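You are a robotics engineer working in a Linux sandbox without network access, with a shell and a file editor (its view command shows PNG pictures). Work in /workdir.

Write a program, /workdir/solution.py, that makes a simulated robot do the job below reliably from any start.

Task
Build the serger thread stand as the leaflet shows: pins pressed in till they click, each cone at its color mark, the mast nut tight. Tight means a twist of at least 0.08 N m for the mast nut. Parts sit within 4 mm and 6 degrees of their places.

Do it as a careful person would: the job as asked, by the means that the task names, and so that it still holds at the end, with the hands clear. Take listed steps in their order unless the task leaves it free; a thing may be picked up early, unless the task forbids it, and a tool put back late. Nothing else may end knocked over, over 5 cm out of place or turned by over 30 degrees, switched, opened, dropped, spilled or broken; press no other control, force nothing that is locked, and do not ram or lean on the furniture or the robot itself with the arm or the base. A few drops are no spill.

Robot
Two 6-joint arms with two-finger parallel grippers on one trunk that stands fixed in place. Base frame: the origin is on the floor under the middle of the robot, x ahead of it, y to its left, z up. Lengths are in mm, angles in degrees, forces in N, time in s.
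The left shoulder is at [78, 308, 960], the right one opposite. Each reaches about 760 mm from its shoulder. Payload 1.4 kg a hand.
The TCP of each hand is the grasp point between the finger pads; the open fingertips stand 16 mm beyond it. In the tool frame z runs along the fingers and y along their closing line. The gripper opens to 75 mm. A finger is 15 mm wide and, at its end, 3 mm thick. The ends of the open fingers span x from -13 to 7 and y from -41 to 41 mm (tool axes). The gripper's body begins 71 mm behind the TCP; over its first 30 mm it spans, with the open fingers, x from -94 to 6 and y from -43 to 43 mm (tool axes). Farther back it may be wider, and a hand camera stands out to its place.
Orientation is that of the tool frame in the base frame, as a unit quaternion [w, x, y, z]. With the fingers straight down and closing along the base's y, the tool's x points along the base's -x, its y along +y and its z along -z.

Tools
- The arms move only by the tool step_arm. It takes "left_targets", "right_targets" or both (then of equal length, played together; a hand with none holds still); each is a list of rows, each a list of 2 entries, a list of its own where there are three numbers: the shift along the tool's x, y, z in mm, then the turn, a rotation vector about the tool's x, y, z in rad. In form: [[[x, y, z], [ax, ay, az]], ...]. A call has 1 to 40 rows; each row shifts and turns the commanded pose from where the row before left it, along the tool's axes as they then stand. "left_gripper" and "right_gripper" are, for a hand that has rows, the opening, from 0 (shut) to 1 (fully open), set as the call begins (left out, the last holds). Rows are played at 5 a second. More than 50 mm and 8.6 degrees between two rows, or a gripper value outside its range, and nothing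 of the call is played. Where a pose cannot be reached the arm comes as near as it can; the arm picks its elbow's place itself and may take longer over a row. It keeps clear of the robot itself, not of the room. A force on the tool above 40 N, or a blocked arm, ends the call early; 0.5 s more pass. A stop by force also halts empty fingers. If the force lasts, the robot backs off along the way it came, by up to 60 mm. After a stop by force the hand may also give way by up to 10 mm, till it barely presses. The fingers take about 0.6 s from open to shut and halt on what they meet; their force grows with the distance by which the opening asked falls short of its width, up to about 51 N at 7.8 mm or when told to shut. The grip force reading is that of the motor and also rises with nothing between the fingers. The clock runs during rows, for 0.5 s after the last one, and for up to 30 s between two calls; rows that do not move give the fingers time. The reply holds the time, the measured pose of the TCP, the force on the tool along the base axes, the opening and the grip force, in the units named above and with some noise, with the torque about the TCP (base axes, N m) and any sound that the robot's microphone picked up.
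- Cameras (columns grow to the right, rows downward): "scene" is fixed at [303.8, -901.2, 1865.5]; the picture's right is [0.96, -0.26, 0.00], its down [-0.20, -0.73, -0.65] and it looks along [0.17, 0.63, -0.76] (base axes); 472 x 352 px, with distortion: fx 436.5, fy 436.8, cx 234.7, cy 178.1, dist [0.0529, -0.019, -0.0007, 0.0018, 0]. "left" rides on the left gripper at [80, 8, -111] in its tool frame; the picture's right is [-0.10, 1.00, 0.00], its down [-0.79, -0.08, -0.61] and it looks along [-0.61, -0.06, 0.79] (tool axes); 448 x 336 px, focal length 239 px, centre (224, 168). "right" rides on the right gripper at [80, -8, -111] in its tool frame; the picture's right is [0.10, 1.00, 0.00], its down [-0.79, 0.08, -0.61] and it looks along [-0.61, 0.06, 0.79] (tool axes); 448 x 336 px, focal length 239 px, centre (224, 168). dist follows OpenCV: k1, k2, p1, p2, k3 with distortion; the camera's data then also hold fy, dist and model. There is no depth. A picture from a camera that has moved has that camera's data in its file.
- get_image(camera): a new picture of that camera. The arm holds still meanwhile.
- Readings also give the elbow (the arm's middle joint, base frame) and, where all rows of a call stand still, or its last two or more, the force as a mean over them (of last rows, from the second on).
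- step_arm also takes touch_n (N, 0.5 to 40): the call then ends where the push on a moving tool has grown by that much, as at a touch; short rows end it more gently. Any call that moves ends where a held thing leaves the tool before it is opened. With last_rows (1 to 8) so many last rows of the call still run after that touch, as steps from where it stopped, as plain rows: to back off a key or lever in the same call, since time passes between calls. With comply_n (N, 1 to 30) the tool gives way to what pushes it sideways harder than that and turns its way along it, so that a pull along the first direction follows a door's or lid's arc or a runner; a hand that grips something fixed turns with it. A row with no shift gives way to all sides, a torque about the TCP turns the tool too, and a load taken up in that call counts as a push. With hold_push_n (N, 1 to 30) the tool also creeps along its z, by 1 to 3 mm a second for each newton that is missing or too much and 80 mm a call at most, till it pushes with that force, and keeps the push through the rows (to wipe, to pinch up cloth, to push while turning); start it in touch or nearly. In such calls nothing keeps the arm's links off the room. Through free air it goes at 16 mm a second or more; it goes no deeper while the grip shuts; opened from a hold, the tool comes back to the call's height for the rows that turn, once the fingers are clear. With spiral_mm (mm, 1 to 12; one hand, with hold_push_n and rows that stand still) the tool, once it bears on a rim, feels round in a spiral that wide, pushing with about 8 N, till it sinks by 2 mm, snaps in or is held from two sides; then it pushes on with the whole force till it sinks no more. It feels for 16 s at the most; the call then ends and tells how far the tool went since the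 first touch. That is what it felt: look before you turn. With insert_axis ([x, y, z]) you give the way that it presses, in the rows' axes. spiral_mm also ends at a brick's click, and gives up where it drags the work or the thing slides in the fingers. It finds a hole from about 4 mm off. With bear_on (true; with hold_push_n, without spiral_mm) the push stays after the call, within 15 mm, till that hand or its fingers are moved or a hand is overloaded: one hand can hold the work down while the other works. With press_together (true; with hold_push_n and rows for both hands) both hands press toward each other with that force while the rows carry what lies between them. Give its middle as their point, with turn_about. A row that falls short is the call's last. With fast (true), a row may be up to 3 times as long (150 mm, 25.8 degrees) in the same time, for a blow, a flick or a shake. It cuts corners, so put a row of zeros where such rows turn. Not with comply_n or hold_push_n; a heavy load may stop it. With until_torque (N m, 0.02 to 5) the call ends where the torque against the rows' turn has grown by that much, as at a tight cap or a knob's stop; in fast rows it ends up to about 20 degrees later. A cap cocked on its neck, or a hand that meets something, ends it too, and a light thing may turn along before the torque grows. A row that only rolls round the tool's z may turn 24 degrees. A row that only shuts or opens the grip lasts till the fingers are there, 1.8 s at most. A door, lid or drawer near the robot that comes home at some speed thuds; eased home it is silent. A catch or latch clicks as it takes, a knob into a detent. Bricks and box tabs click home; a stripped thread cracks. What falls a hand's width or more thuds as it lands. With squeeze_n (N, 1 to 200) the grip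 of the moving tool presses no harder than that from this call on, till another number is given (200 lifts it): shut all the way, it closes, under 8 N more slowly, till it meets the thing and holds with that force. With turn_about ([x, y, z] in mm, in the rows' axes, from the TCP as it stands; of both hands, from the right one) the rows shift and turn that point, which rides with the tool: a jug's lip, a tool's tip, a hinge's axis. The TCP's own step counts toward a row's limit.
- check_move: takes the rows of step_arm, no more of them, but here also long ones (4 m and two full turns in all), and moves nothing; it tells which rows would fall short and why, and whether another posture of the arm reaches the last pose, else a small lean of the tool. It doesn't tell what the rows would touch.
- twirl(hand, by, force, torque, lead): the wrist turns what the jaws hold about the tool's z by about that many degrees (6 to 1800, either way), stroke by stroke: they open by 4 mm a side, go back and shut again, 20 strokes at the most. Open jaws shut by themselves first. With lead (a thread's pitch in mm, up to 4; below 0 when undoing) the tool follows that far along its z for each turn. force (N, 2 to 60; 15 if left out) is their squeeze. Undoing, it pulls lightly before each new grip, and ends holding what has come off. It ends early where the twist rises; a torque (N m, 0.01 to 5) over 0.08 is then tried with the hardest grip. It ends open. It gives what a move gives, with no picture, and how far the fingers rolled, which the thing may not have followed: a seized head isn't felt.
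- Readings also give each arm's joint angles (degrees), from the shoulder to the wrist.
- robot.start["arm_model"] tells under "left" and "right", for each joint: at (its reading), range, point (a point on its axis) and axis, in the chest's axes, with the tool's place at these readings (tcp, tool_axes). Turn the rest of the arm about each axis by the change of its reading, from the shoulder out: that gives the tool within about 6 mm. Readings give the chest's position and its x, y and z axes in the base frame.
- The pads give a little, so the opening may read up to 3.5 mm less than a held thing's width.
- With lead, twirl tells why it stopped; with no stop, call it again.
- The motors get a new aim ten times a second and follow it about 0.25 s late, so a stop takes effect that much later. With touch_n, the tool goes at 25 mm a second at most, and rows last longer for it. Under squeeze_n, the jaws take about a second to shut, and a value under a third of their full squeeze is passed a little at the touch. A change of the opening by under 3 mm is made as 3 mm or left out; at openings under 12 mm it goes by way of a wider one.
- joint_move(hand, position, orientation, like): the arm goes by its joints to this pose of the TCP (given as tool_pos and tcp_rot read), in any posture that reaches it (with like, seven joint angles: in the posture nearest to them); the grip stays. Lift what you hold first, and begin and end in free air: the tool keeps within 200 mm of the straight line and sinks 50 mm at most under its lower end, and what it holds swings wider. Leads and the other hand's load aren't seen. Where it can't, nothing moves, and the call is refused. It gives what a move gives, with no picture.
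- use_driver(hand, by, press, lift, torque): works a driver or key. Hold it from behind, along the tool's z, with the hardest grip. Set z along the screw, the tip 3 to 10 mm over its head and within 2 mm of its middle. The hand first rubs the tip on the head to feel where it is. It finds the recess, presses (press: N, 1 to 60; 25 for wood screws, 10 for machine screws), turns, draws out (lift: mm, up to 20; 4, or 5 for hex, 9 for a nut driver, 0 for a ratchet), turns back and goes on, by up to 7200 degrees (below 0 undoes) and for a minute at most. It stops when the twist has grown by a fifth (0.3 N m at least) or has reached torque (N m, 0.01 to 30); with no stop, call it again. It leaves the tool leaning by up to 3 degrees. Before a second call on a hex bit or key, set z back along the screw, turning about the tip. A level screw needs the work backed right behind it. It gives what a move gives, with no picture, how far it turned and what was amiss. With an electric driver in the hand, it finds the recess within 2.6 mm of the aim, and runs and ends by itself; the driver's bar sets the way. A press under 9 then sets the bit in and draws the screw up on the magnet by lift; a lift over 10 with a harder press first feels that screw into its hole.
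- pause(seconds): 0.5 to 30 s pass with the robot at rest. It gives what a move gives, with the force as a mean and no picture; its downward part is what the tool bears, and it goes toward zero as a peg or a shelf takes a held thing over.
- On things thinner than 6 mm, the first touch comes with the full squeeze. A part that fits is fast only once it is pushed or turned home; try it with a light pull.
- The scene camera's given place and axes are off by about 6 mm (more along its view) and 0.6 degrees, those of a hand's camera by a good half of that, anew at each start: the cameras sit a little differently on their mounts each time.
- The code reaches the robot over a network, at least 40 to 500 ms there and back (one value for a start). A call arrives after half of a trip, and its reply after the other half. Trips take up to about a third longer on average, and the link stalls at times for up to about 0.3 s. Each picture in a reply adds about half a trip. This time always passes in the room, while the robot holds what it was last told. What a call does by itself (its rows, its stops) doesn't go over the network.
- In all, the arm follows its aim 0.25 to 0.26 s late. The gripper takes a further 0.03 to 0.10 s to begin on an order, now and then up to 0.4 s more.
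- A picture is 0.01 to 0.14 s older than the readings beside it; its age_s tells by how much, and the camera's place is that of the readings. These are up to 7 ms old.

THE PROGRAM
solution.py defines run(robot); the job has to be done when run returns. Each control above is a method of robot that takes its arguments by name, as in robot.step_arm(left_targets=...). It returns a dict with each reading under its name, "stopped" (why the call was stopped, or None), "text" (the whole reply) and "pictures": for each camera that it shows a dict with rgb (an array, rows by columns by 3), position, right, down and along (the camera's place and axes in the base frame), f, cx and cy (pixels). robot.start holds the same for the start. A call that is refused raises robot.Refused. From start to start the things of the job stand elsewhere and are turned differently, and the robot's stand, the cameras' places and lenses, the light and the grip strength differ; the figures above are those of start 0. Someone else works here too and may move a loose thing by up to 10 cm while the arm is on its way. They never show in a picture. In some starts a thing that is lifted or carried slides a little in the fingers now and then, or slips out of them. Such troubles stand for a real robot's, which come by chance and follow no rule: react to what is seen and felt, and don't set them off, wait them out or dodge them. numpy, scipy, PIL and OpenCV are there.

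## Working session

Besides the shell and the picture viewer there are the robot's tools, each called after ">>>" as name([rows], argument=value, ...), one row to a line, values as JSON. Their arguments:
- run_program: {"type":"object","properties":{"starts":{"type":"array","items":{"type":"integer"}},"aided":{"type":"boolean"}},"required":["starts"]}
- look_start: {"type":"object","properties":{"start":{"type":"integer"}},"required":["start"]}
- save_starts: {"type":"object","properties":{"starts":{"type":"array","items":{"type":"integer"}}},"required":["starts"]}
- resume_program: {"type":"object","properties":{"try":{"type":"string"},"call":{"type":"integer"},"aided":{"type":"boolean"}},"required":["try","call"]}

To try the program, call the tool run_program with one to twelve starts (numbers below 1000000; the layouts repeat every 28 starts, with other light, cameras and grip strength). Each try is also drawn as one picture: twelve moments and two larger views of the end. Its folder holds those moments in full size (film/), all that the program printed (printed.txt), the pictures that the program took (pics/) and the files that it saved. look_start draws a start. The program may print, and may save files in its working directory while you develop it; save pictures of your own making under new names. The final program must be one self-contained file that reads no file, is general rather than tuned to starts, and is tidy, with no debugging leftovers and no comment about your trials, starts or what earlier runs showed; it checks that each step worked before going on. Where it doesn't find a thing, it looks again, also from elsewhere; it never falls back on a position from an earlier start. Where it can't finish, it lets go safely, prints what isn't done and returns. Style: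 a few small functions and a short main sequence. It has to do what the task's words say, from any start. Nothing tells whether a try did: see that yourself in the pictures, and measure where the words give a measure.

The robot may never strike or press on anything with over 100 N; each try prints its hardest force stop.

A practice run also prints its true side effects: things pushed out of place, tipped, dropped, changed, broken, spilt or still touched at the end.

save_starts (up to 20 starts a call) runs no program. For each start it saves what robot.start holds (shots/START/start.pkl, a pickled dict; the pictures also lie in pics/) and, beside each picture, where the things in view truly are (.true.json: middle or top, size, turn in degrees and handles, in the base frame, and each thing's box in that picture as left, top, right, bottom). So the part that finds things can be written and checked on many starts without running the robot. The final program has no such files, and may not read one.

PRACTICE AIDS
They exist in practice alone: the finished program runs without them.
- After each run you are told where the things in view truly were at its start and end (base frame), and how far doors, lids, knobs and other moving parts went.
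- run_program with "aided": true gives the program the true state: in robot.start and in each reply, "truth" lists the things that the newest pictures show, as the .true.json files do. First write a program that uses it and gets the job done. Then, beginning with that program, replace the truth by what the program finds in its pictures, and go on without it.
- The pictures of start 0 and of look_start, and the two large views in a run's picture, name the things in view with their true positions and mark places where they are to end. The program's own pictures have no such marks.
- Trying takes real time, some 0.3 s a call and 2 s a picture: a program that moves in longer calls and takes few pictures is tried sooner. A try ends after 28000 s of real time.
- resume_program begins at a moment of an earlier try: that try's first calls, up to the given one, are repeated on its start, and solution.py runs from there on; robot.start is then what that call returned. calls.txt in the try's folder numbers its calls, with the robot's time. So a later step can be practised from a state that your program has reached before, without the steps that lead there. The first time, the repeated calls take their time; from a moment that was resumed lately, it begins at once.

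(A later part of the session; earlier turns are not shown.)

>>> run_program(starts=[393,395,396,398,402,407,408,409,414,415,417,418])

```text
start 393: the program ran to its end; ended at 2395 s after 1175 calls; force stops 0; side effects: none; picture: runs/042_start393/film.png
truly, at the start (base frame, mm): cone holder middle [530.0, -275.0, 768.0], turned -90.0 degrees; serger cone middle [656.0, 323.0, 803.0], turned -86.0 degrees; cone holder middle [388.0, -344.0, 768.0], turned -162.0 degrees; serger cone middle [528.0, 342.0, 803.0], turned -177.0 degrees; cone holder middle [620.0, -275.0, 768.0], turned -90.0 degrees; serger cone middle [615.0, 233.0, 803.0], turned -90.0 degrees; cone holder middle [711.0, -370.0, 763.0], turned 132.0 degrees; serger cone middle [523.0, 263.0, 803.0], turned 23.0 degrees; steel mast middle [450.0, -260.0, 806.0], turned -90.0 degrees; mast extension middle [450.0, -320.0, 807.0], turned -90.0 degrees; thread guide bar middle [415.0, -36.0, 757.0], turned -94.0 degrees; spool pin middle [445.0, 345.0, 799.0], turned -90.0 degrees; spool pin middle [445.0, 299.0, 799.0], turned -90.0 degrees; spool pin middle [445.0, 253.0, 799.0], turned -90.0 degrees; spool pin middle [445.0, 207.0, 799.0], turned -90.0 degrees; mast nut middle [532.0, -415.0, 759.0], turned 32.0 degrees
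truly, at the end (base frame, mm): cone holder middle [560.0, -158.0, 790.0], turned -151.0 degrees; serger cone middle [559.0, 118.0, 829.0], turned -104.0 degrees; cone holder middle [560.0, -76.0, 790.0], turned -130.0 degrees; serger cone middle [560.0, 37.0, 829.0], turned 153.0 degrees; cone holder middle [559.0, 36.0, 790.0], turned -99.0 degrees; serger cone middle [559.0, -75.0, 829.0], turned -166.0 degrees; serger cone middle [559.0, -157.0, 829.0], turned 25.0 degrees; steel mast middle [560.0, -20.0, 828.0], turned -89.0 degrees; mast extension middle [560.0, -20.0, 919.0], turned -88.0 degrees; thread guide bar middle [560.0, -20.0, 959.0], turned -92.0 degrees; mast nut middle [560.0, -20.0, 973.0], turned -50.0 degrees
The nut stands 0.0 mm over the bar and holds a twist of 0.39 N m.
The stand is built.

start 395: the program ran to its end; ended at 2009 s after 1126 calls; force stops 0; side effects: none; picture: runs/042_start395/film.png
truly, at the start (base frame, mm): cone holder middle [419.0, -206.0, 768.0], turned 126.0 degrees; serger cone middle [675.0, 360.0, 763.0], turned -90.0 degrees; cone holder middle [487.0, -405.0, 764.0], turned -107.0 degrees; serger cone middle [412.0, 361.0, 803.0], turned -155.0 degrees; cone holder middle [512.0, -194.0, 768.0], turned -94.0 degrees; serger cone middle [531.0, 263.0, 803.0], turned 125.0 degrees; cone holder middle [560.0, -309.0, 768.0], turned -113.0 degrees; serger cone middle [441.0, 263.0, 803.0], turned -178.0 degrees; steel mast middle [350.0, -210.0, 806.0], turned -90.0 degrees; mast extension middle [350.0, -270.0, 807.0], turned -90.0 degrees; thread guide bar middle [330.0, 13.0, 757.0], turned 88.0 degrees; spool pin middle [345.0, 395.0, 799.0], turned -90.0 degrees; spool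 pin middle [345.0, 349.0, 799.0], turned -90.0 degrees; spool pin middle [345.0, 303.0, 799.0], turned -90.0 degrees; spool pin middle [345.0, 257.0, 799.0], turned -90.0 degrees
truly, at the end (base frame, mm): serger cone middle [461.0, 169.0, 829.0], turned -22.0 degrees; serger cone middle [460.0, 86.0, 829.0], turned 160.0 degrees; cone holder middle [460.0, -108.0, 790.0], turned -120.0 degrees; serger cone middle [460.0, -24.0, 829.0], turned 92.0 degrees; cone holder middle [460.0, -26.0, 790.0], turned -88.0 degrees; serger cone middle [461.0, -108.0, 829.0], turned 136.0 degrees; steel mast middle [460.0, 30.0, 828.0], turned -1.0 degrees; mast extension middle [460.0, 30.0, 919.0], turned -89.0 degrees; thread guide bar middle [460.0, 30.0, 959.0], turned 88.0 degrees; mast nut middle [460.0, 30.0, 973.0], turned 75.0 degrees
The nut stands 0.0 mm over the bar and holds a twist of 0.31 N m.
The stand is built.

start 396: the program ran to its end; ended at 1931 s after 1134 calls; force stops 0; side effects: none; picture: runs/042_start396/film.png
truly, at the start (base frame, mm): cone holder middle [347.0, -144.0, 768.0], turned 6.0 degrees; serger cone middle [682.0, 264.0, 763.0], turned 93.0 degrees; cone holder middle [430.0, -367.0, 768.0], turned -90.0 degrees; serger cone middle [462.0, 347.0, 803.0], turned -114.0 degrees; cone holder middle [520.0, -275.0, 768.0], turned -90.0 degrees; serger cone middle [486.0, 246.0, 803.0], turned 27.0 degrees; cone holder middle [559.0, -373.0, 768.0], turned -48.0 degrees; serger cone middle [397.0, 226.0, 803.0], turned 11.0 degrees; steel mast middle [350.0, -260.0, 806.0], turned -90.0 degrees; mast extension middle [350.0, -320.0, 807.0], turned -90.0 degrees; thread guide bar middle [265.0, -191.0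, 757.0], turned 98.0 degrees; spool pin middle [345.0, 345.0, 799.0], turned -90.0 degrees; spool pin middle [345.0, 299.0, 799.0], turned -90.0 degrees; spool pin middle [345.0, 253.0, 799.0], turned -90.0 degrees; spool pin middle [345.0, 207.0, 799.0], turned -90.0 degrees; mast nut middle [349.0, -420.0, 759.0], turned -5.0 degrees
truly, at the end (base frame, mm): cone holder middle [459.0, -76.0, 790.0], turned 8.0 degrees; serger cone middle [459.0, 118.0, 829.0], turned -13.0 degrees; cone holder middle [460.0, 36.0, 790.0], turned -34.0 degrees; serger cone middle [459.0, 38.0, 829.0], turned -142.0 degrees; cone holder middle [459.0, 118.0, 790.0], turned -69.0 degrees; serger cone middle [459.0, -75.0, 829.0], turned -19.0 degrees; cone holder middle [460.0, -158.0, 790.0], turned -29.0 degrees; serger cone middle [460.0, -158.0, 829.0], turned -29.0 degrees; steel mast middle [460.0, -20.0, 828.0], turned 1.0 degrees; mast extension middle [460.0, -20.0, 919.0], turned -89.0 degrees; thread guide bar middle [460.0, -20.0, 959.0], turned -92.0 degrees; mast nut middle [460.0, -20.0, 973.0], turned -62.0 degrees
Trouble: the cone has moved
The nut stands 0.1 mm over the bar and holds a twist of 0.36 N m.
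The stand is built.

start 398: the program ran to its end; ended at 2260 s after 1394 calls; force stops 0; side effects: none; picture: runs/042_start398/film.png
truly, at the start (base frame, mm): cone holder middle [532.0, -153.0, 768.0], turned 175.0 degrees; serger cone middle [793.0, 357.0, 763.0], turned -106.0 degrees; cone holder middle [470.0, -298.0, 768.0], turned 121.0 degrees; serger cone middle [547.0, 441.0, 803.0], turned -127.0 degrees; cone holder middle [642.0, -162.0, 768.0], turned -58.0 degrees; serger cone middle [605.0, 311.0, 803.0], turned 120.0 degrees; cone holder middle [651.0, -257.0, 768.0], turned 12.0 degrees; serger cone middle [506.0, 337.0, 803.0], turned 127.0 degrees; steel mast middle [450.0, -160.0, 806.0], turned -90.0 degrees; mast extension middle [450.0, -220.0, 807.0], turned -90.0 degrees; thread guide bar middle [461.0, 60.0, 757.0], turned 91.0 degrees; spool pin middle [445.0, 445.0, 799.0], turned -90.0 degrees; spool pin middle [445.0, 399.0, 799.0], turned -90.0 degrees; spool pin middle [445.0, 353.0, 799.0], turned -90.0 degrees; spool pin middle [445.0, 307.0, 799.0], turned -90.0 degrees; mast nut middle [374.0, -249.0, 759.0], turned -99.0 degrees
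truly, at the end (base frame, mm): serger cone middle [559.0, 218.0, 829.0], turned -76.0 degrees; cone holder middle [559.0, 24.0, 790.0], turned 150.0 degrees; serger cone middle [559.0, 136.0, 829.0], turned -159.0 degrees; cone holder middle [560.0, -58.0, 790.0], turned -77.0 degrees; serger cone middle [558.0, 25.0, 829.0], turned 78.0 degrees; serger cone middle [559.0, -58.0, 829.0], turned 84.0 degrees; steel mast middle [560.0, 80.0, 828.0], turned -1.0 degrees; mast extension middle [560.0, 80.0, 919.0], turned -88.0 degrees; thread guide bar middle [560.0, 80.0, 959.0], turned 88.0 degrees; mast nut middle [560.0, 80.0, 973.0], turned 176.0 degrees
The nut stands 0.0 mm over the bar and holds a twist of 0.33 N m.
The stand is built.

start 402: the program ran to its end; ended at 2055 s after 1162 calls; force stops 0; side effects: none; picture: runs/042_start402/film.png
truly, at the start (base frame, mm): cone holder middle [412.0, -317.0, 768.0], turned 100.0 degrees; serger cone middle [515.0, 325.0, 803.0], turned -90.0 degrees; cone holder middle [422.0, -421.0, 768.0], turned -152.0 degrees; serger cone middle [438.0, 344.0, 803.0], turned 155.0 degrees; cone holder middle [506.0, -279.0, 768.0], turned -104.0 degrees; serger cone middle [682.0, 250.0, 763.0], turned 75.0 degrees; cone holder middle [543.0, -378.0, 768.0], turned 39.0 degrees; serger cone middle [469.0, 243.0, 803.0], turned 163.0 degrees; steel mast middle [350.0, -260.0, 806.0], turned -90.0 degrees; mast extension middle [350.0, -320.0, 807.0], turned -90.0 degrees; thread guide bar middle [308.0, 26.0, 757.0], turned -121.0 degrees; spool pin middle [345.0, 345.0, 799.0], turned -90.0 degrees; spool pin middle [345.0, 299.0, 799.0], turned -90.0 degrees; spool pin middle [345.0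, 253.0, 799.0], turned -90.0 degrees; spool pin middle [345.0, 207.0, 799.0], turned -90.0 degrees; mast nut middle [292.0, -418.0, 759.0], turned 10.0 degrees
truly, at the end (base frame, mm): cone holder middle [460.0, -158.0, 790.0], turned 129.0 degrees; serger cone middle [459.0, 119.0, 829.0], turned -122.0 degrees; cone holder middle [460.0, -76.0, 790.0], turned -98.0 degrees; serger cone middle [459.0, 38.0, 829.0], turned 119.0 degrees; serger cone middle [461.0, -76.0, 829.0], turned 140.0 degrees; cone holder middle [460.0, 36.0, 790.0], turned 83.0 degrees; serger cone middle [460.0, -158.0, 829.0], turned 130.0 degrees; steel mast middle [460.0, -20.0, 828.0], turned -91.0 degrees; mast extension middle [460.0, -20.0, 919.0], turned -88.0 degrees; thread guide bar middle [460.0, -20.0, 959.0], turned -92.0 degrees; mast nut middle [460.0, -20.0, 973.0], turned -6.0 degrees
Trouble: no free way for the right arm
The nut stands 0.5 mm over the bar and holds a twist of 0.25 N m.
The stand is built.

start 407: the program ran to its end; ended at 2563 s after 1287 calls; force stops 0; side effects: none; picture: runs/042_start407/film.png
truly, at the start (base frame, mm): cone holder middle [530.0, -175.0, 768.0], turned -90.0 degrees; serger cone middle [787.0, 413.0, 763.0], turned 78.0 degrees; cone holder middle [523.0, -299.0, 768.0], turned -86.0 degrees; serger cone middle [501.0, 426.0, 803.0], turned -73.0 degrees; cone holder middle [604.0, -166.0, 768.0], turned 90.0 degrees; serger cone middle [615.0, 333.0, 803.0], turned -90.0 degrees; cone holder middle [681.0, -262.0, 768.0], turned 128.0 degrees; serger cone middle [525.0, 333.0, 803.0], turned -90.0 degrees; steel mast middle [450.0, -160.0, 806.0], turned -90.0 degrees; mast extension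 middle [450.0, -220.0, 807.0], turned -90.0 degrees; thread guide bar middle [413.0, 126.0, 757.0], turned -62.0 degrees; spool pin middle [445.0, 445.0, 799.0], turned -90.0 degrees; spool pin middle [445.0, 399.0, 799.0], turned -90.0 degrees; spool pin middle [445.0, 353.0, 799.0], turned -90.0 degrees; spool pin middle [445.0, 307.0, 799.0], turned -90.0 degrees; mast nut middle [386.0, -308.0, 759.0], turned 5.0 degrees
truly, at the end (base frame, mm): cone holder middle [561.0, 218.0, 790.0], turned -76.0 degrees; serger cone middle [561.0, 218.0, 829.0], turned -20.0 degrees; cone holder middle [560.0, 24.0, 790.0], turned -57.0 degrees; serger cone middle [561.0, 135.0, 829.0], turned -101.0 degrees; cone holder middle [560.0, -58.0, 790.0], turned 61.0 degrees; serger cone middle [560.0, 23.0, 829.0], turned -137.0 degrees; cone holder middle [560.0, 136.0, 790.0], turned 169.0 degrees; serger cone middle [561.0, -59.0, 829.0], turned -107.0 degrees; steel mast middle [560.0, 80.0, 828.0], turned 0.0 degrees; mast extension middle [560.0, 80.0, 919.0], turned -89.0 degrees; thread guide bar middle [560.0, 80.0, 959.0], turned 87.0 degrees; mast nut middle [560.0, 80.0, 973.0], turned -100.0 degrees
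Trouble: missed the cone
The nut stands 0.0 mm over the bar and holds a twist of 0.29 N m.
The stand is built.

start 408: the program ran to its end; ended at 4590 s after 2206 calls; force stops 0; side effects: none; picture: runs/042_start408/film.png
truly, at the start (base frame, mm): cone holder middle [580.0, -325.0, 768.0], turned -90.0 degrees; serger cone middle [739.0, 256.0, 803.0], turned 104.0 degrees; cone holder middle [404.0, -403.0, 768.0], turned 35.0 degrees; serger cone middle [575.0, 275.0, 803.0], turned -90.0 degrees; cone holder middle [670.0, -325.0, 768.0], turned -90.0 degrees; serger cone middle [656.0, 221.0, 803.0], turned 95.0 degrees; cone holder middle [710.0, -413.0, 768.0], turned 98.0 degrees; serger cone middle [575.0, 183.0, 803.0], turned -90.0 degrees; steel mast middle [500.0, -310.0, 806.0], turned -90.0 degrees; mast extension middle [500.0, -370.0, 807.0], turned -90.0 degrees; thread guide bar middle [495.0, -70.0, 757.0], turned -89.0 degrees; spool pin middle [495.0, 295.0, 799.0], turned -90.0 degrees; spool pin middle [495.0, 249.0, 799.0], turned -90.0 degrees; spool pin middle [495.0, 203.0, 799.0], turned -90.0 degrees; spool pin middle [495.0, 157.0, 799.0], turned -90.0 degrees; mast nut middle [452.0, -503.0, 753.0], turned -4.0 degrees
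truly, at the end (base frame, mm): cone holder middle [610.0, -208.0, 790.0], turned -143.0 degrees; serger cone middle [611.0, 67.0, 829.0], turned 80.0 degrees; cone holder middle [610.0, -126.0, 790.0], turned 68.0 degrees; serger cone middle [610.0, -14.0, 829.0], turned -122.0 degrees; cone holder middle [610.0, -14.0, 790.0], turned -83.0 degrees; serger cone middle [611.0, -125.0, 829.0], turned 19.0 degrees; cone holder middle [610.0, 68.0, 790.0], turned 123.0 degrees; serger cone middle [611.0, -208.0, 829.0], turned -127.0 degrees; steel mast middle [610.0, -70.0, 828.0], turned -91.0 degrees; mast extension middle [610.0, -70.0, 919.0], turned -89.0 degrees; thread guide bar middle [610.0, -70.0, 959.0], turned -92.0 degrees; mast nut middle [610.0, -70.0, 973.0], turned -118.0 degrees
Trouble: the pin does not go home
Trouble: no place to put the pin down
Trouble: no place to put the pin down
Trouble: no place to put the pin down
Trouble: no place to put the pin down
Trouble: no place to put the pin down
The nut stands 0.2 mm over the bar and holds a twist of 0.19 N m.
The stand is built.

start 409: the program ran to its end; ended at 2380 s after 1175 calls; force stops 0; side effects: none; picture: runs/042_start409/film.png
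truly, at the start (base frame, mm): cone holder middle [430.0, -275.0, 768.0], turned -90.0 degrees; serger cone middle [515.0, 325.0, 803.0], turned -90.0 degrees; cone holder middle [277.0, -456.0, 764.0], turned -153.0 degrees; serger cone middle [425.0, 325.0, 803.0], turned -90.0 degrees; cone holder middle [518.0, -308.0, 768.0], turned -47.0 degrees; serger cone middle [515.0, 233.0, 803.0], turned -90.0 degrees; cone holder middle [613.0, -382.0, 763.0], turned 113.0 degrees; serger cone middle [425.0, 233.0, 803.0], turned -90.0 degrees; steel mast middle [350.0, -260.0, 806.0], turned -90.0 degrees; mast extension middle [350.0, -320.0, 807.0], turned -90.0 degrees; thread guide bar middle [308.0, 25.0, 757.0], turned -122.0 degrees; spool pin middle [345.0, 345.0, 799.0], turned -90.0 degrees; spool pin middle [345.0, 299.0, 799.0], turned -90.0 degrees; spool pin middle [345.0, 253.0, 799.0], turned -90.0 degrees; spool pin middle [345.0, 207.0, 799.0], turned -90.0 degrees; mast nut middle [288.0, -379.0, 759.0], turned -134.0 degrees
truly, at the end (base frame, mm): cone holder middle [460.0, 118.0, 790.0], turned -122.0 degrees; serger cone middle [458.0, 118.0, 829.0], turned -122.0 degrees; cone holder middle [459.0, -158.0, 790.0], turned -60.0 degrees; serger cone middle [460.0, 37.0, 829.0], turned -119.0 degrees; cone holder middle [460.0, 36.0, 790.0], turned -6.0 degrees; serger cone middle [459.0, -75.0, 829.0], turned -118.0 degrees; cone holder middle [460.0, -76.0, 790.0], turned 139.0 degrees; serger cone middle [459.0, -157.0, 829.0], turned -126.0 degrees; steel mast middle [460.0, -20.0, 828.0], turned 0.0 degrees; mast extension middle [460.0, -20.0, 919.0], turned -89.0 degrees; thread guide bar middle [460.0, -20.0, 959.0], turned -92.0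 degrees; mast nut middle [460.0, -20.0, 973.0], turned -180.0 degrees
The nut stands 0.4 mm over the bar and holds a twist of 0.51 N m.
The stand is built.

start 414: the program ran to its end; ended at 2145 s after 1198 calls; force stops 0; side effects: none; picture: runs/042_start414/film.png
truly, at the start (base frame, mm): cone holder middle [396.0, -131.0, 768.0], turned 1.0 degrees; serger cone middle [549.0, 356.0, 803.0], turned 11.0 degrees; cone holder middle [486.0, -284.0, 768.0], turned 67.0 degrees; serger cone middle [475.0, 375.0, 803.0], turned -90.0 degrees; cone holder middle [583.0, -223.0, 768.0], turned 176.0 degrees; serger cone middle [721.0, 262.0, 763.0], turned 96.0 degrees; cone holder middle [596.0, -336.0, 768.0], turned 139.0 degrees; serger cone middle [475.0, 283.0, 803.0], turned -90.0 degrees; steel mast middle [400.0, -210.0, 806.0], turned -90.0 degrees; mast extension middle [400.0, -270.0, 807.0], turned -90.0 degrees; thread guide bar middle [312.0, -16.0, 757.0], turned 80.0 degrees; spool pin middle [395.0, 395.0, 799.0], turned -90.0 degrees; spool pin middle [395.0, 349.0, 799.0], turned -90.0 degrees; spool pin middle [395.0, 303.0, 799.0], turned -90.0 degrees; spool pin middle [395.0, 257.0, 799.0], turned -90.0 degrees; mast nut middle [390.0, -408.0, 753.0], turned -2.0 degrees
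truly, at the end (base frame, mm): cone holder middle [510.0, 86.0, 790.0], turned 12.0 degrees; serger cone middle [509.0, 168.0, 829.0], turned -7.0 degrees; serger cone middle [510.0, 87.0, 829.0], turned -132.0 degrees; cone holder middle [510.0, -108.0, 790.0], turned -169.0 degrees; serger cone middle [510.0, -25.0, 829.0], turned 47.0 degrees; cone holder middle [510.0, -26.0, 790.0], turned 165.0 degrees; serger cone middle [508.0, -107.0, 829.0], turned -133.0 degrees; steel mast middle [510.0, 30.0, 828.0], turned -91.0 degrees; mast extension middle [510.0, 30.0, 919.0], turned -89.0 degrees; thread guide bar middle [510.0, 30.0, 959.0], turned 88.0 degrees; mast nut middle [510.0, 30.0, 973.0], turned -55.0 degrees
Trouble: cannot bring the cone to its place with this grip
The nut stands 0.0 mm over the bar and holds a twist of 0.20 N m.
The stand is built.

start 415: the program ran to its end; ended at 655 s after 278 calls; force stops 1, the hardest at 40 N; side effects: none; picture: runs/042_start415/film.png
truly, at the start (base frame, mm): cone holder middle [524.0, -215.0, 768.0], turned 3.0 degrees; serger cone middle [616.0, 392.0, 803.0], turned 76.0 degrees; cone holder middle [366.0, -156.0, 768.0], turned -100.0 degrees; serger cone middle [525.0, 425.0, 803.0], turned -90.0 degrees; cone holder middle [634.0, -158.0, 768.0], turned -136.0 degrees; serger cone middle [633.0, 310.0, 803.0], turned -161.0 degrees; cone holder middle [713.0, -255.0, 763.0], turned 159.0 degrees; serger cone middle [532.0, 342.0, 803.0], turned -6.0 degrees; steel mast middle [450.0, -160.0, 806.0], turned -90.0 degrees; mast extension middle [450.0, -220.0, 807.0], turned -90.0 degrees; thread guide bar middle [478.0, 98.0, 757.0], turned -89.0 degrees; spool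 pin middle [445.0, 445.0, 799.0], turned -90.0 degrees; spool pin middle [445.0, 399.0, 799.0], turned -90.0 degrees; spool pin middle [445.0, 353.0, 799.0], turned -90.0 degrees; spool pin middle [445.0, 307.0, 799.0], turned -90.0 degrees; mast nut middle [400.0, -299.0, 759.0], turned 70.0 degrees
truly, at the end (base frame, mm): cone holder middle [524.0, -215.0, 768.0], turned 3.0 degrees; serger cone middle [616.0, 392.0, 803.0], turned 76.0 degrees; cone holder middle [366.0, -156.0, 768.0], turned -100.0 degrees; serger cone middle [525.0, 425.0, 803.0], turned -90.0 degrees; cone holder middle [634.0, -158.0, 768.0], turned -136.0 degrees; serger cone middle [633.0, 310.0, 803.0], turned -161.0 degrees; cone holder middle [713.0, -255.0, 763.0], turned 160.0 degrees; serger cone middle [532.0, 342.0, 803.0], turned -6.0 degrees; steel mast middle [450.0, -160.0, 806.0], turned -90.0 degrees; mast extension middle [450.0, -220.0, 807.0], turned -90.0 degrees; thread guide bar middle [461.0, 100.0, 757.0], turned -99.0 degrees; spool pin middle [445.0, 445.0, 799.0], turned -90.0 degrees; spool pin middle [362.0, -8.0, 757.0], turned -134.0 degrees; spool pin middle [445.0, 353.0, 799.0], turned -90.0 degrees; spool pin middle [445.0, 307.0, 799.0], turned -90.0 degrees; mast nut middle [400.0, -299.0, 759.0], turned 70.0 degrees
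Trouble: the left arm was stopped: stopped in row 6 (left hand): the force on the tool passed its limit at 40 N (the readings are from after the stop); the commanded pose is now the measured one
Trouble: the pin does not go home
Trouble: the pin does not go home
Trouble: the pin does not go home
Trouble: the pin does not go home
Trouble: the pin does not go home
Trouble: the pin does not go home
Trouble: the pin does not go home
Gave up: too many tries at one step. Not in place or not tight: pin, pin, pin, pin, mast, extension, cone, cone, cone, cone, bar, holder, holder, holder, holder, nut.

start 417: the program ran to its end; ended at 2084 s after 1224 calls; force stops 0; side effects: none; picture: runs/042_start417/film.png
truly, at the start (base frame, mm): cone holder middle [424.0, -295.0, 768.0], turned -30.0 degrees; serger cone middle [552.0, 295.0, 803.0], turned 115.0 degrees; cone holder middle [260.0, -104.0, 768.0], turned -33.0 degrees; serger cone middle [455.0, 310.0, 803.0], turned 110.0 degrees; cone holder middle [520.0, -275.0, 768.0], turned -90.0 degrees; serger cone middle [497.0, 215.0, 803.0], turned 179.0 degrees; cone holder middle [520.0, -367.0, 768.0], turned -90.0 degrees; serger cone middle [425.0, 233.0, 803.0], turned -90.0 degrees; steel mast middle [350.0, -260.0, 806.0], turned -90.0 degrees; mast extension middle [350.0, -320.0, 807.0], turned -90.0 degrees; thread guide bar middle [345.0, -20.0, 757.0], turned -89.0 degrees; spool pin middle [345.0, 345.0, 799.0], turned -90.0 degrees; spool pin middle [345.0, 299.0, 799.0], turned -90.0 degrees; spool pin middle [345.0, 253.0, 799.0], turned -90.0 degrees; spool pin middle [345.0, 207.0, 799.0], turned -90.0 degrees; mast nut middle [369.0, -366.0, 759.0], turned 5.0 degrees
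truly, at the end (base frame, mm): cone holder middle [460.0, 118.0, 790.0], turned 8.0 degrees; serger cone middle [460.0, 119.0, 829.0], turned 78.0 degrees; cone holder middle [460.0, 36.0, 790.0], turned 6.0 degrees; serger cone middle [460.0, 37.0, 829.0], turned 78.0 degrees; cone holder middle [460.0, -158.0, 790.0], turned -91.0 degrees; serger cone middle [459.0, -76.0, 829.0], turned 148.0 degrees; cone holder middle [460.0, -76.0, 790.0], turned -63.0 degrees; serger cone middle [461.0, -158.0, 829.0], turned -127.0 degrees; steel mast middle [460.0, -20.0, 828.0], turned 0.0 degrees; mast extension middle [460.0, -21.0, 919.0], turned -89.0 degrees; thread guide bar middle [460.0, -21.0, 959.0], turned -92.0 degrees; mast nut middle [460.0, -21.0, 973.0], turned -64.0 degrees
Trouble: the holder has moved
The nut stands 0.3 mm over the bar and holds a twist of 0.34 N m.
The stand is built.

start 418: the program ran to its end; ended at 2633 s after 1219 calls; force stops 0; side effects: none; picture: runs/042_start418/film.png
truly, at the start (base frame, mm): cone holder middle [516.0, -261.0, 768.0], turned -104.0 degrees; serger cone middle [644.0, 346.0, 803.0], turned 26.0 degrees; cone holder middle [513.0, -427.0, 768.0], turned 113.0 degrees; serger cone middle [504.0, 313.0, 803.0], turned 46.0 degrees; cone holder middle [628.0, -262.0, 768.0], turned -157.0 degrees; serger cone middle [651.0, 254.0, 803.0], turned 138.0 degrees; cone holder middle [703.0, -356.0, 765.0], turned 114.0 degrees; serger cone middle [525.0, 233.0, 803.0], turned -90.0 degrees; steel mast middle [450.0, -260.0, 806.0], turned -90.0 degrees; mast extension middle [450.0, -320.0, 807.0], turned -90.0 degrees; thread guide bar middle [378.0, -105.0, 757.0], turned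 -102.0 degrees; spool pin middle [445.0, 345.0, 799.0], turned -90.0 degrees; spool pin middle [445.0, 299.0, 799.0], turned -90.0 degrees; spool pin middle [445.0, 253.0, 799.0], turned -90.0 degrees; spool pin middle [445.0, 207.0, 799.0], turned -90.0 degrees; mast nut middle [361.0, -363.0, 759.0], turned -76.0 degrees
truly, at the end (base frame, mm): cone holder middle [560.0, -158.0, 790.0], turned -90.0 degrees; serger cone middle [559.0, 118.0, 829.0], turned 10.0 degrees; cone holder middle [560.0, -76.0, 790.0], turned 167.0 degrees; serger cone middle [561.0, 37.0, 829.0], turned 15.0 degrees; cone holder middle [560.0, 36.0, 790.0], turned -165.0 degrees; serger cone middle [561.0, -77.0, 829.0], turned 66.0 degrees; cone holder middle [560.0, 118.0, 790.0], turned 148.0 degrees; serger cone middle [561.0, -157.0, 829.0], turned -123.0 degrees; steel mast middle [560.0, -20.0, 828.0], turned -92.0 degrees; mast extension middle [560.0, -20.0, 919.0], turned -90.0 degrees; thread guide bar middle [560.0, -20.0, 959.0], turned -92.0 degrees; mast nut middle [560.0, -20.0, 973.0], turned -116.0 degrees
The nut stands 0.2 mm over the bar and holds a twist of 0.19 N m.
The stand is built.
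```

```bash
cd /workdir; cmp solution.py old/final_v1.py && echo same; for d in runs/042_*; do echo $d $(stat -c %y $d) $(wc -l < $d/calls.txt) $(ls $d/pics/*.png | wc -l); done; ls runs/042_start415 runs/042_start415/pics | head -120; sed -n 55,130p runs/042_start415/calls.txt | tr '\n' ';'
```

```text
same
runs/042_start393 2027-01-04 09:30:01.675973306 +0000 1175 183
runs/042_start395 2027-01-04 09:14:37.495939528 +0000 1126 185
runs/042_start396 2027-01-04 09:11:30.115932680 +0000 1134 189
runs/042_start398 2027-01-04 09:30:13.755973748 +0000 1394 200
runs/042_start402 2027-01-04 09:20:24.911952226 +0000 1162 181
runs/042_start407 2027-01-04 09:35:16.247984804 +0000 1287 199
runs/042_start408 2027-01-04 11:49:06.424278300 +0000 2206 248
runs/042_start409 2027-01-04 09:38:14.259991310 +0000 1175 183
runs/042_start414 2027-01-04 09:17:38.915946159 +0000 1198 185
runs/042_start415 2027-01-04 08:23:57.671828425 +0000 278 37
runs/042_start417 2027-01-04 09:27:34.723967935 +0000 1224 184
runs/042_start418 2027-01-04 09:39:07.979993273 +0000 1219 185
runs/042_start415:
calls.txt
film
film.png
pics
printed.txt
solution.py

runs/042_start415/pics:
000_left.json
000_left.png
000_right.json
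000_right.png
000_scene.json
000_scene.png
009_left.json
009_left.png
014_left.json
014_left.png
019_left.json
019_left.png
024_left.json
024_left.png
028_left.json
028_left.png
036_right.json
036_right.png
041_right.json
041_right.png
046_right.json
046_right.png
050_right.json
050_right.png
055_right.json
055_right.png
060_right.json
060_right.png
069_left.json
069_left.png
073_left.json
073_left.png
077_left.json
077_left.png
080_left.json
080_left.png
085_left.json
085_left.png
090_left.json
090_left.png
097_left.json
097_left.png
117_left.json
117_left.png
124_left.json
124_left.png
148_left.json
148_left.png
153_left.json
153_left.png
174_left.json
174_left.png
181_left.json
181_left.png
203_left.json
203_left.png
208_left.json
208_left.png
230_left.json
230_left.png
236_left.json
236_left.png
257_left.json
257_left.png
264_left.json
264_left.png
285_left.json
285_left.png
291_left.json
291_left.png
310_left.json
310_left.png
318_left.json
318_left.png
55 96.9 s step_arm;56 98.0 s pause;57 98.2 s get_image;58 98.8 s check_move;59 100.2 s step_arm;60 101.4 s pause;61 101.5 s get_image;62 103.2 s step_arm;63 104.4 s pause;64 104.5 s get_image;65 106.0 s step_arm;66 107.1 s pause;67 107.3 s get_image;68 109.2 s step_arm;69 111.0 s step_arm;70 112.2 s pause;71 112.3 s get_image;72 113.1 s check_move;73 120.0 s step_arm;74 121.1 s pause;75 121.2 s get_image;76 122.5 s step_arm;77 124.2 s step_arm;78 125.8 s step_arm;79 127.7 s step_arm;80 128.8 s pause;81 128.9 s get_image;82 131.0 s step_arm;83 132.7 s step_arm;84 134.3 s step_arm;85 135.6 s step_arm;86 139.0 s step_arm;87 143.3 s step_arm;88 147.6 s step_arm;89 149.4 s step_arm;90 151.0 s pause;91 153.1 s step_arm;92 153.9 s joint_move;93 157.4 s step_arm;94 157.6 s check_move;95 159.2 s step_arm;96 160.3 s pause;97 160.5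 s get_image;98 162.1 s step_arm;99 163.8 s step_arm;100 165.4 s step_arm;101 167.1 s step_arm;102 168.2 s pause;103 168.4 s get_image;104 170.5 s step_arm;105 172.1 s step_arm;106 173.8 s step_arm;107 175.0 s step_arm;108 178.5 s step_arm;109 182.7 s step_arm;110 187.0 s step_arm;111 192.1 s step_arm;112 197.7 s step_arm;113 203.4 s step_arm;114 209.4 s step_arm;115 215.5 s step_arm;116 221.6 s step_arm;117 223.2 s pause;118 227.4 s step_arm;119 227.5 s check_move;120 232.0 s step_arm;121 233.1 s pause;122 233.3 s get_image;123 234.5 s step_arm;124 236.2 s step_arm;125 238.1 s step_arm;126 239.3 s pause;127 239.4 s get_image;128 241.4 s step_arm;129 242.7 s step_arm;130 246.2 s step_arm;
```

View /workdir/runs/042_start415/film.png

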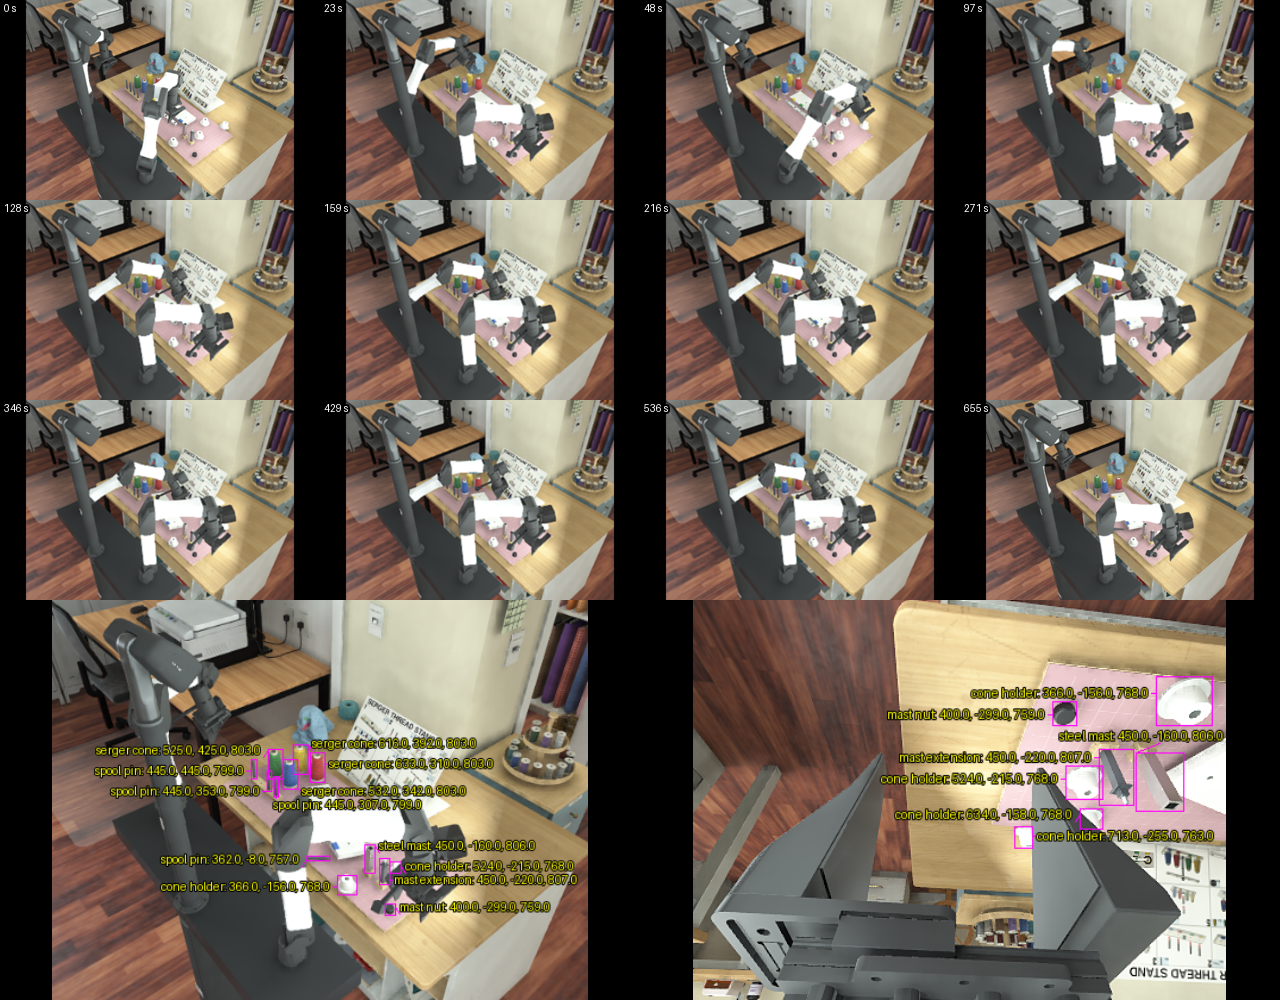

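View /workdir/runs/042_start408/film.png

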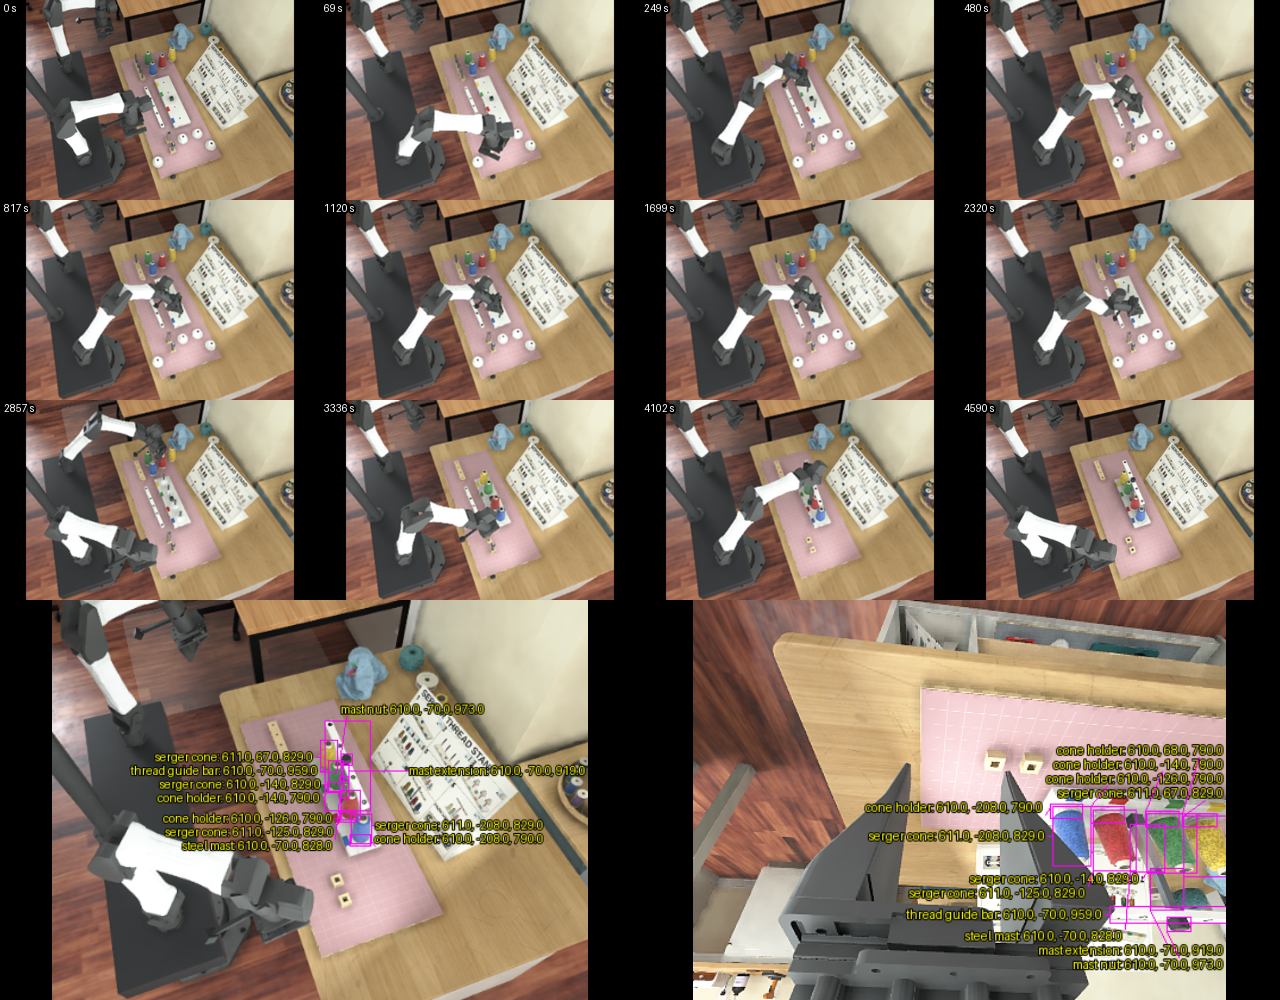

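```bash
cd /workdir && cat > m2.py <<'E'
import sys,glob,cv2,numpy as np
d=sys.argv[1]; cols=int(sys.argv[2]); sc=float(sys.argv[3]); ims=[]
fs=sorted([f for f in glob.glob('runs/%s/pics/*.png'%d) if '/000_' not in f],key=lambda f:int(f.split('/')[-1].split('_')[0]))
for k in map(int,sys.argv[5:]):
    im=cv2.resize(cv2.imread(fs[k])[::-1,::-1],None,fx=sc,fy=sc,interpolation=cv2.INTER_CUBIC)
    cv2.putText(im,'%d %s'%(k,fs[k].split('/')[-1]),(5,20),0,.6,(0,255,255),2); ims.append(im)
while len(ims)%cols: ims.append(0*ims[0])
cv2.imwrite('v/'+sys.argv[4],np.vstack([np.hstack(ims[i:i+cols]) for i in range(0,len(ims),cols)]))
E
python3 m2.py 042_start415 3 1.4 a.png 14 15 16 17 18 19 20 21 23; ls runs/042_start408/pics/*.png | sed 's/.*\///' | sort -n | head -110 | tr '\n' ' '
```

```text
000_left.png 000_right.png 000_scene.png 010_left.png 015_left.png 020_left.png 025_left.png 030_left.png 038_right.png 043_right.png 048_right.png 053_right.png 058_right.png 063_right.png 070_right.png 075_right.png 078_right.png 084_right.png 090_right.png 095_right.png 101_right.png 117_right.png 123_right.png 128_right.png 132_right.png 136_right.png 141_right.png 146_right.png 152_right.png 174_right.png 194_right.png 214_right.png 237_right.png 242_right.png 246_right.png 251_right.png 256_right.png 260_right.png 265_right.png 271_right.png 293_right.png 311_right.png 328_right.png 349_right.png 378_right.png 384_right.png 401_right.png 424_right.png 443_right.png 462_right.png 483_right.png 498_right.png 516_right.png 538_right.png 544_right.png 558_right.png 577_right.png 593_right.png 608_right.png 627_right.png 646_right.png 664_right.png 686_right.png 692_right.png 707_right.png 723_right.png 740_right.png 757_right.png 771_right.png 789_right.png 805_right.png 828_right.png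 834_right.png 849_right.png 865_right.png 879_right.png 893_right.png 907_right.png 925_right.png 941_right.png 963_right.png 969_right.png 986_right.png 1005_right.png 1021_right.png 1036_right.png 1053_right.png 1069_right.png 1083_right.png 1107_right.png 1113_right.png 1128_right.png 1147_right.png 1162_right.png 1176_right.png 1185_right.png 1192_left.png 1196_left.png 1199_left.png 1202_left.png 1209_left.png 1213_left.png 1218_left.png 1231_left.png 1238_right.png 1242_right.png 1247_right.png 1253_right.png 1257_right.png 1261_right.png 
```

View /workdir/v/a.png

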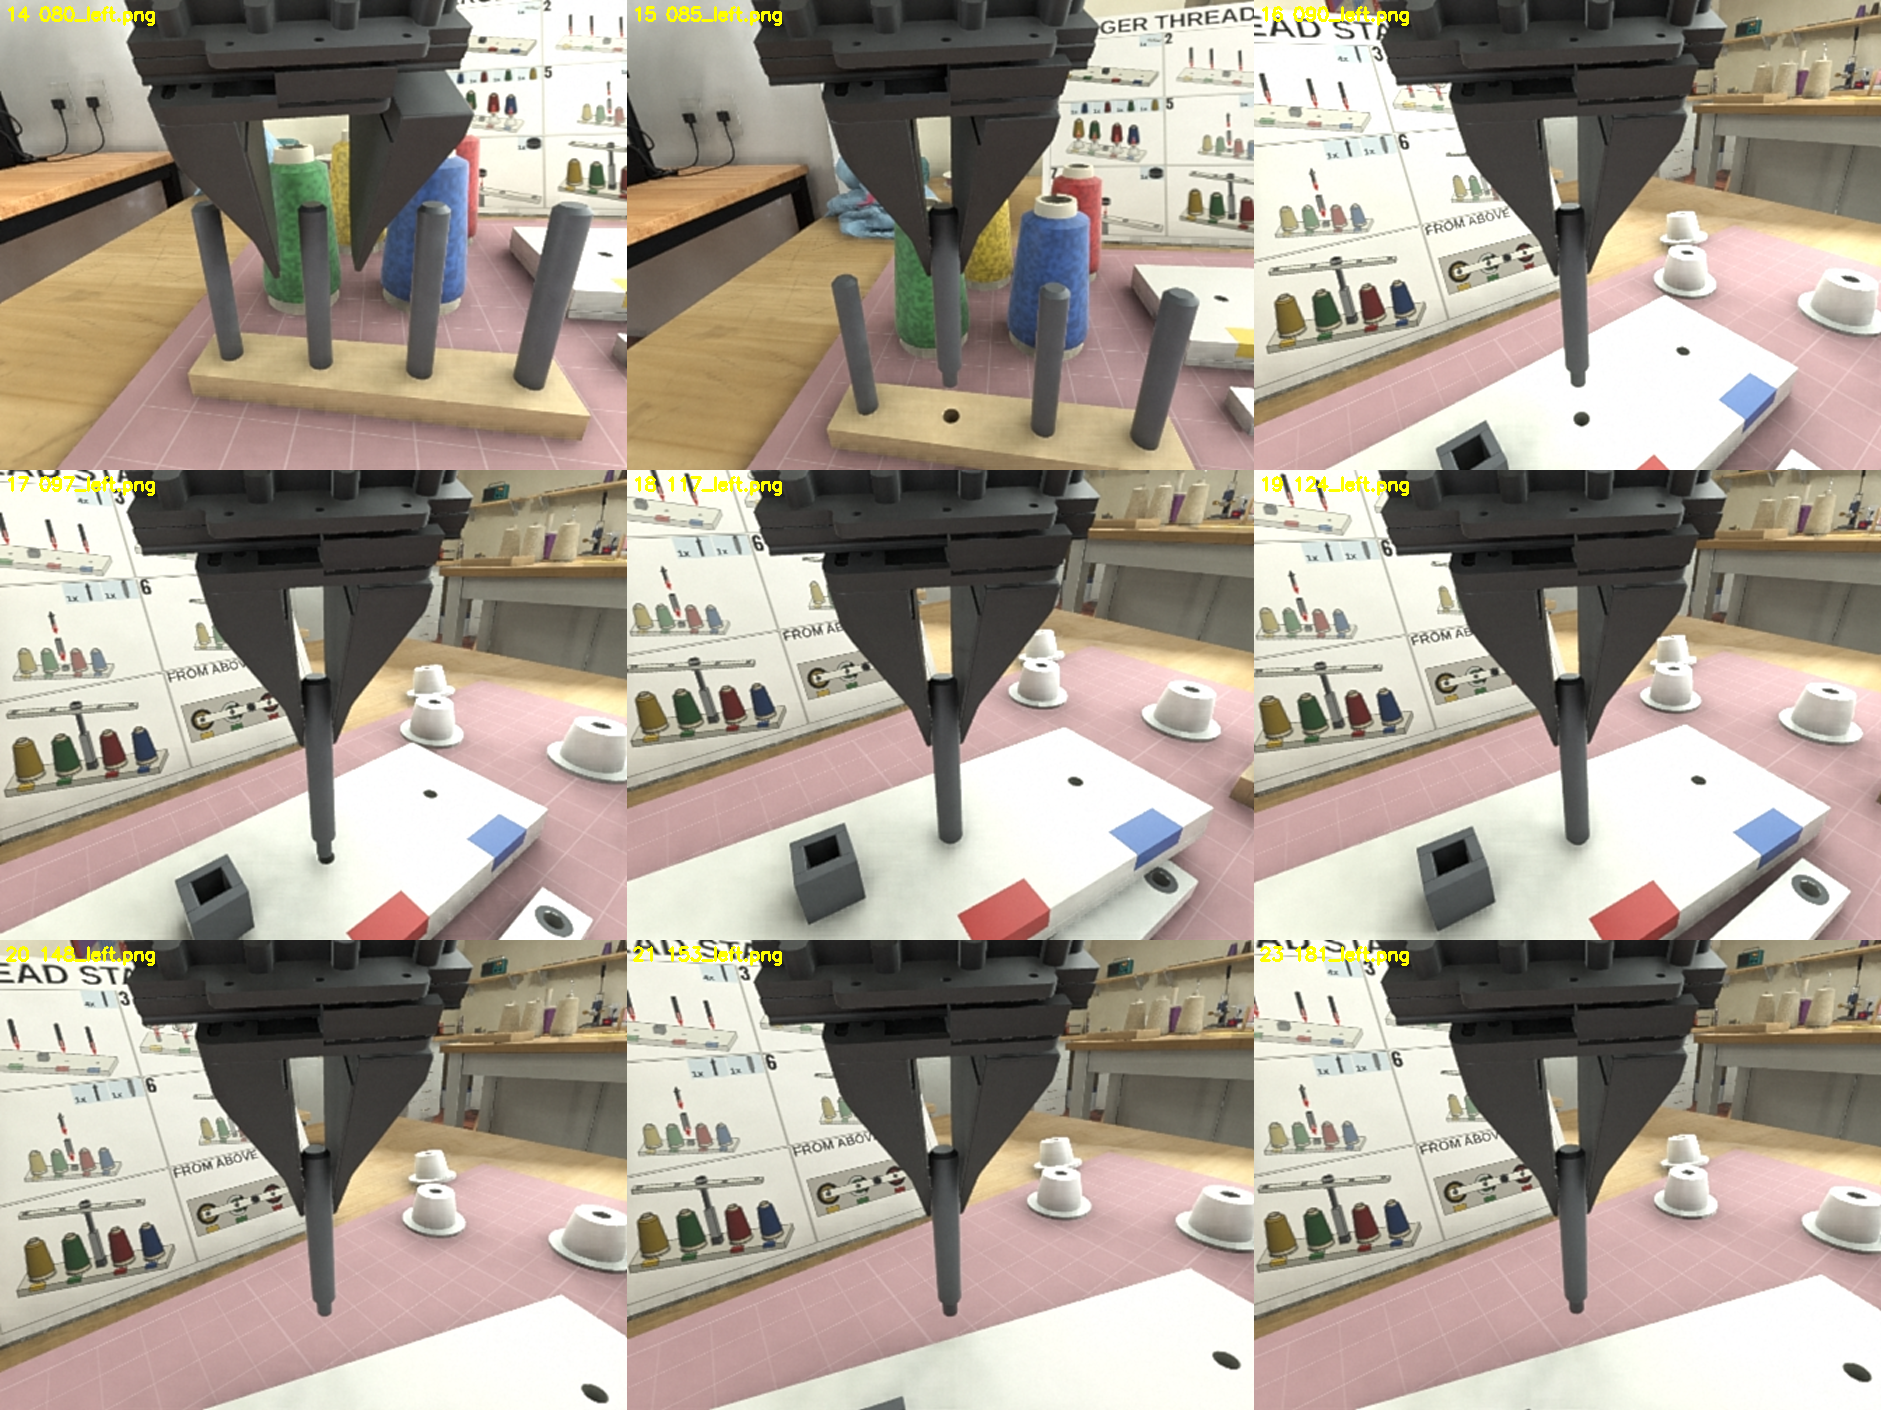

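```bash
cd /workdir && python3 m2.py 042_start408 4 1.1 a.png 24 25 26 28 29 30 33 35 36 37 38 40 41 42 43 46 50 51 60 80 88 91 92 93
```

```text
(no output)
```

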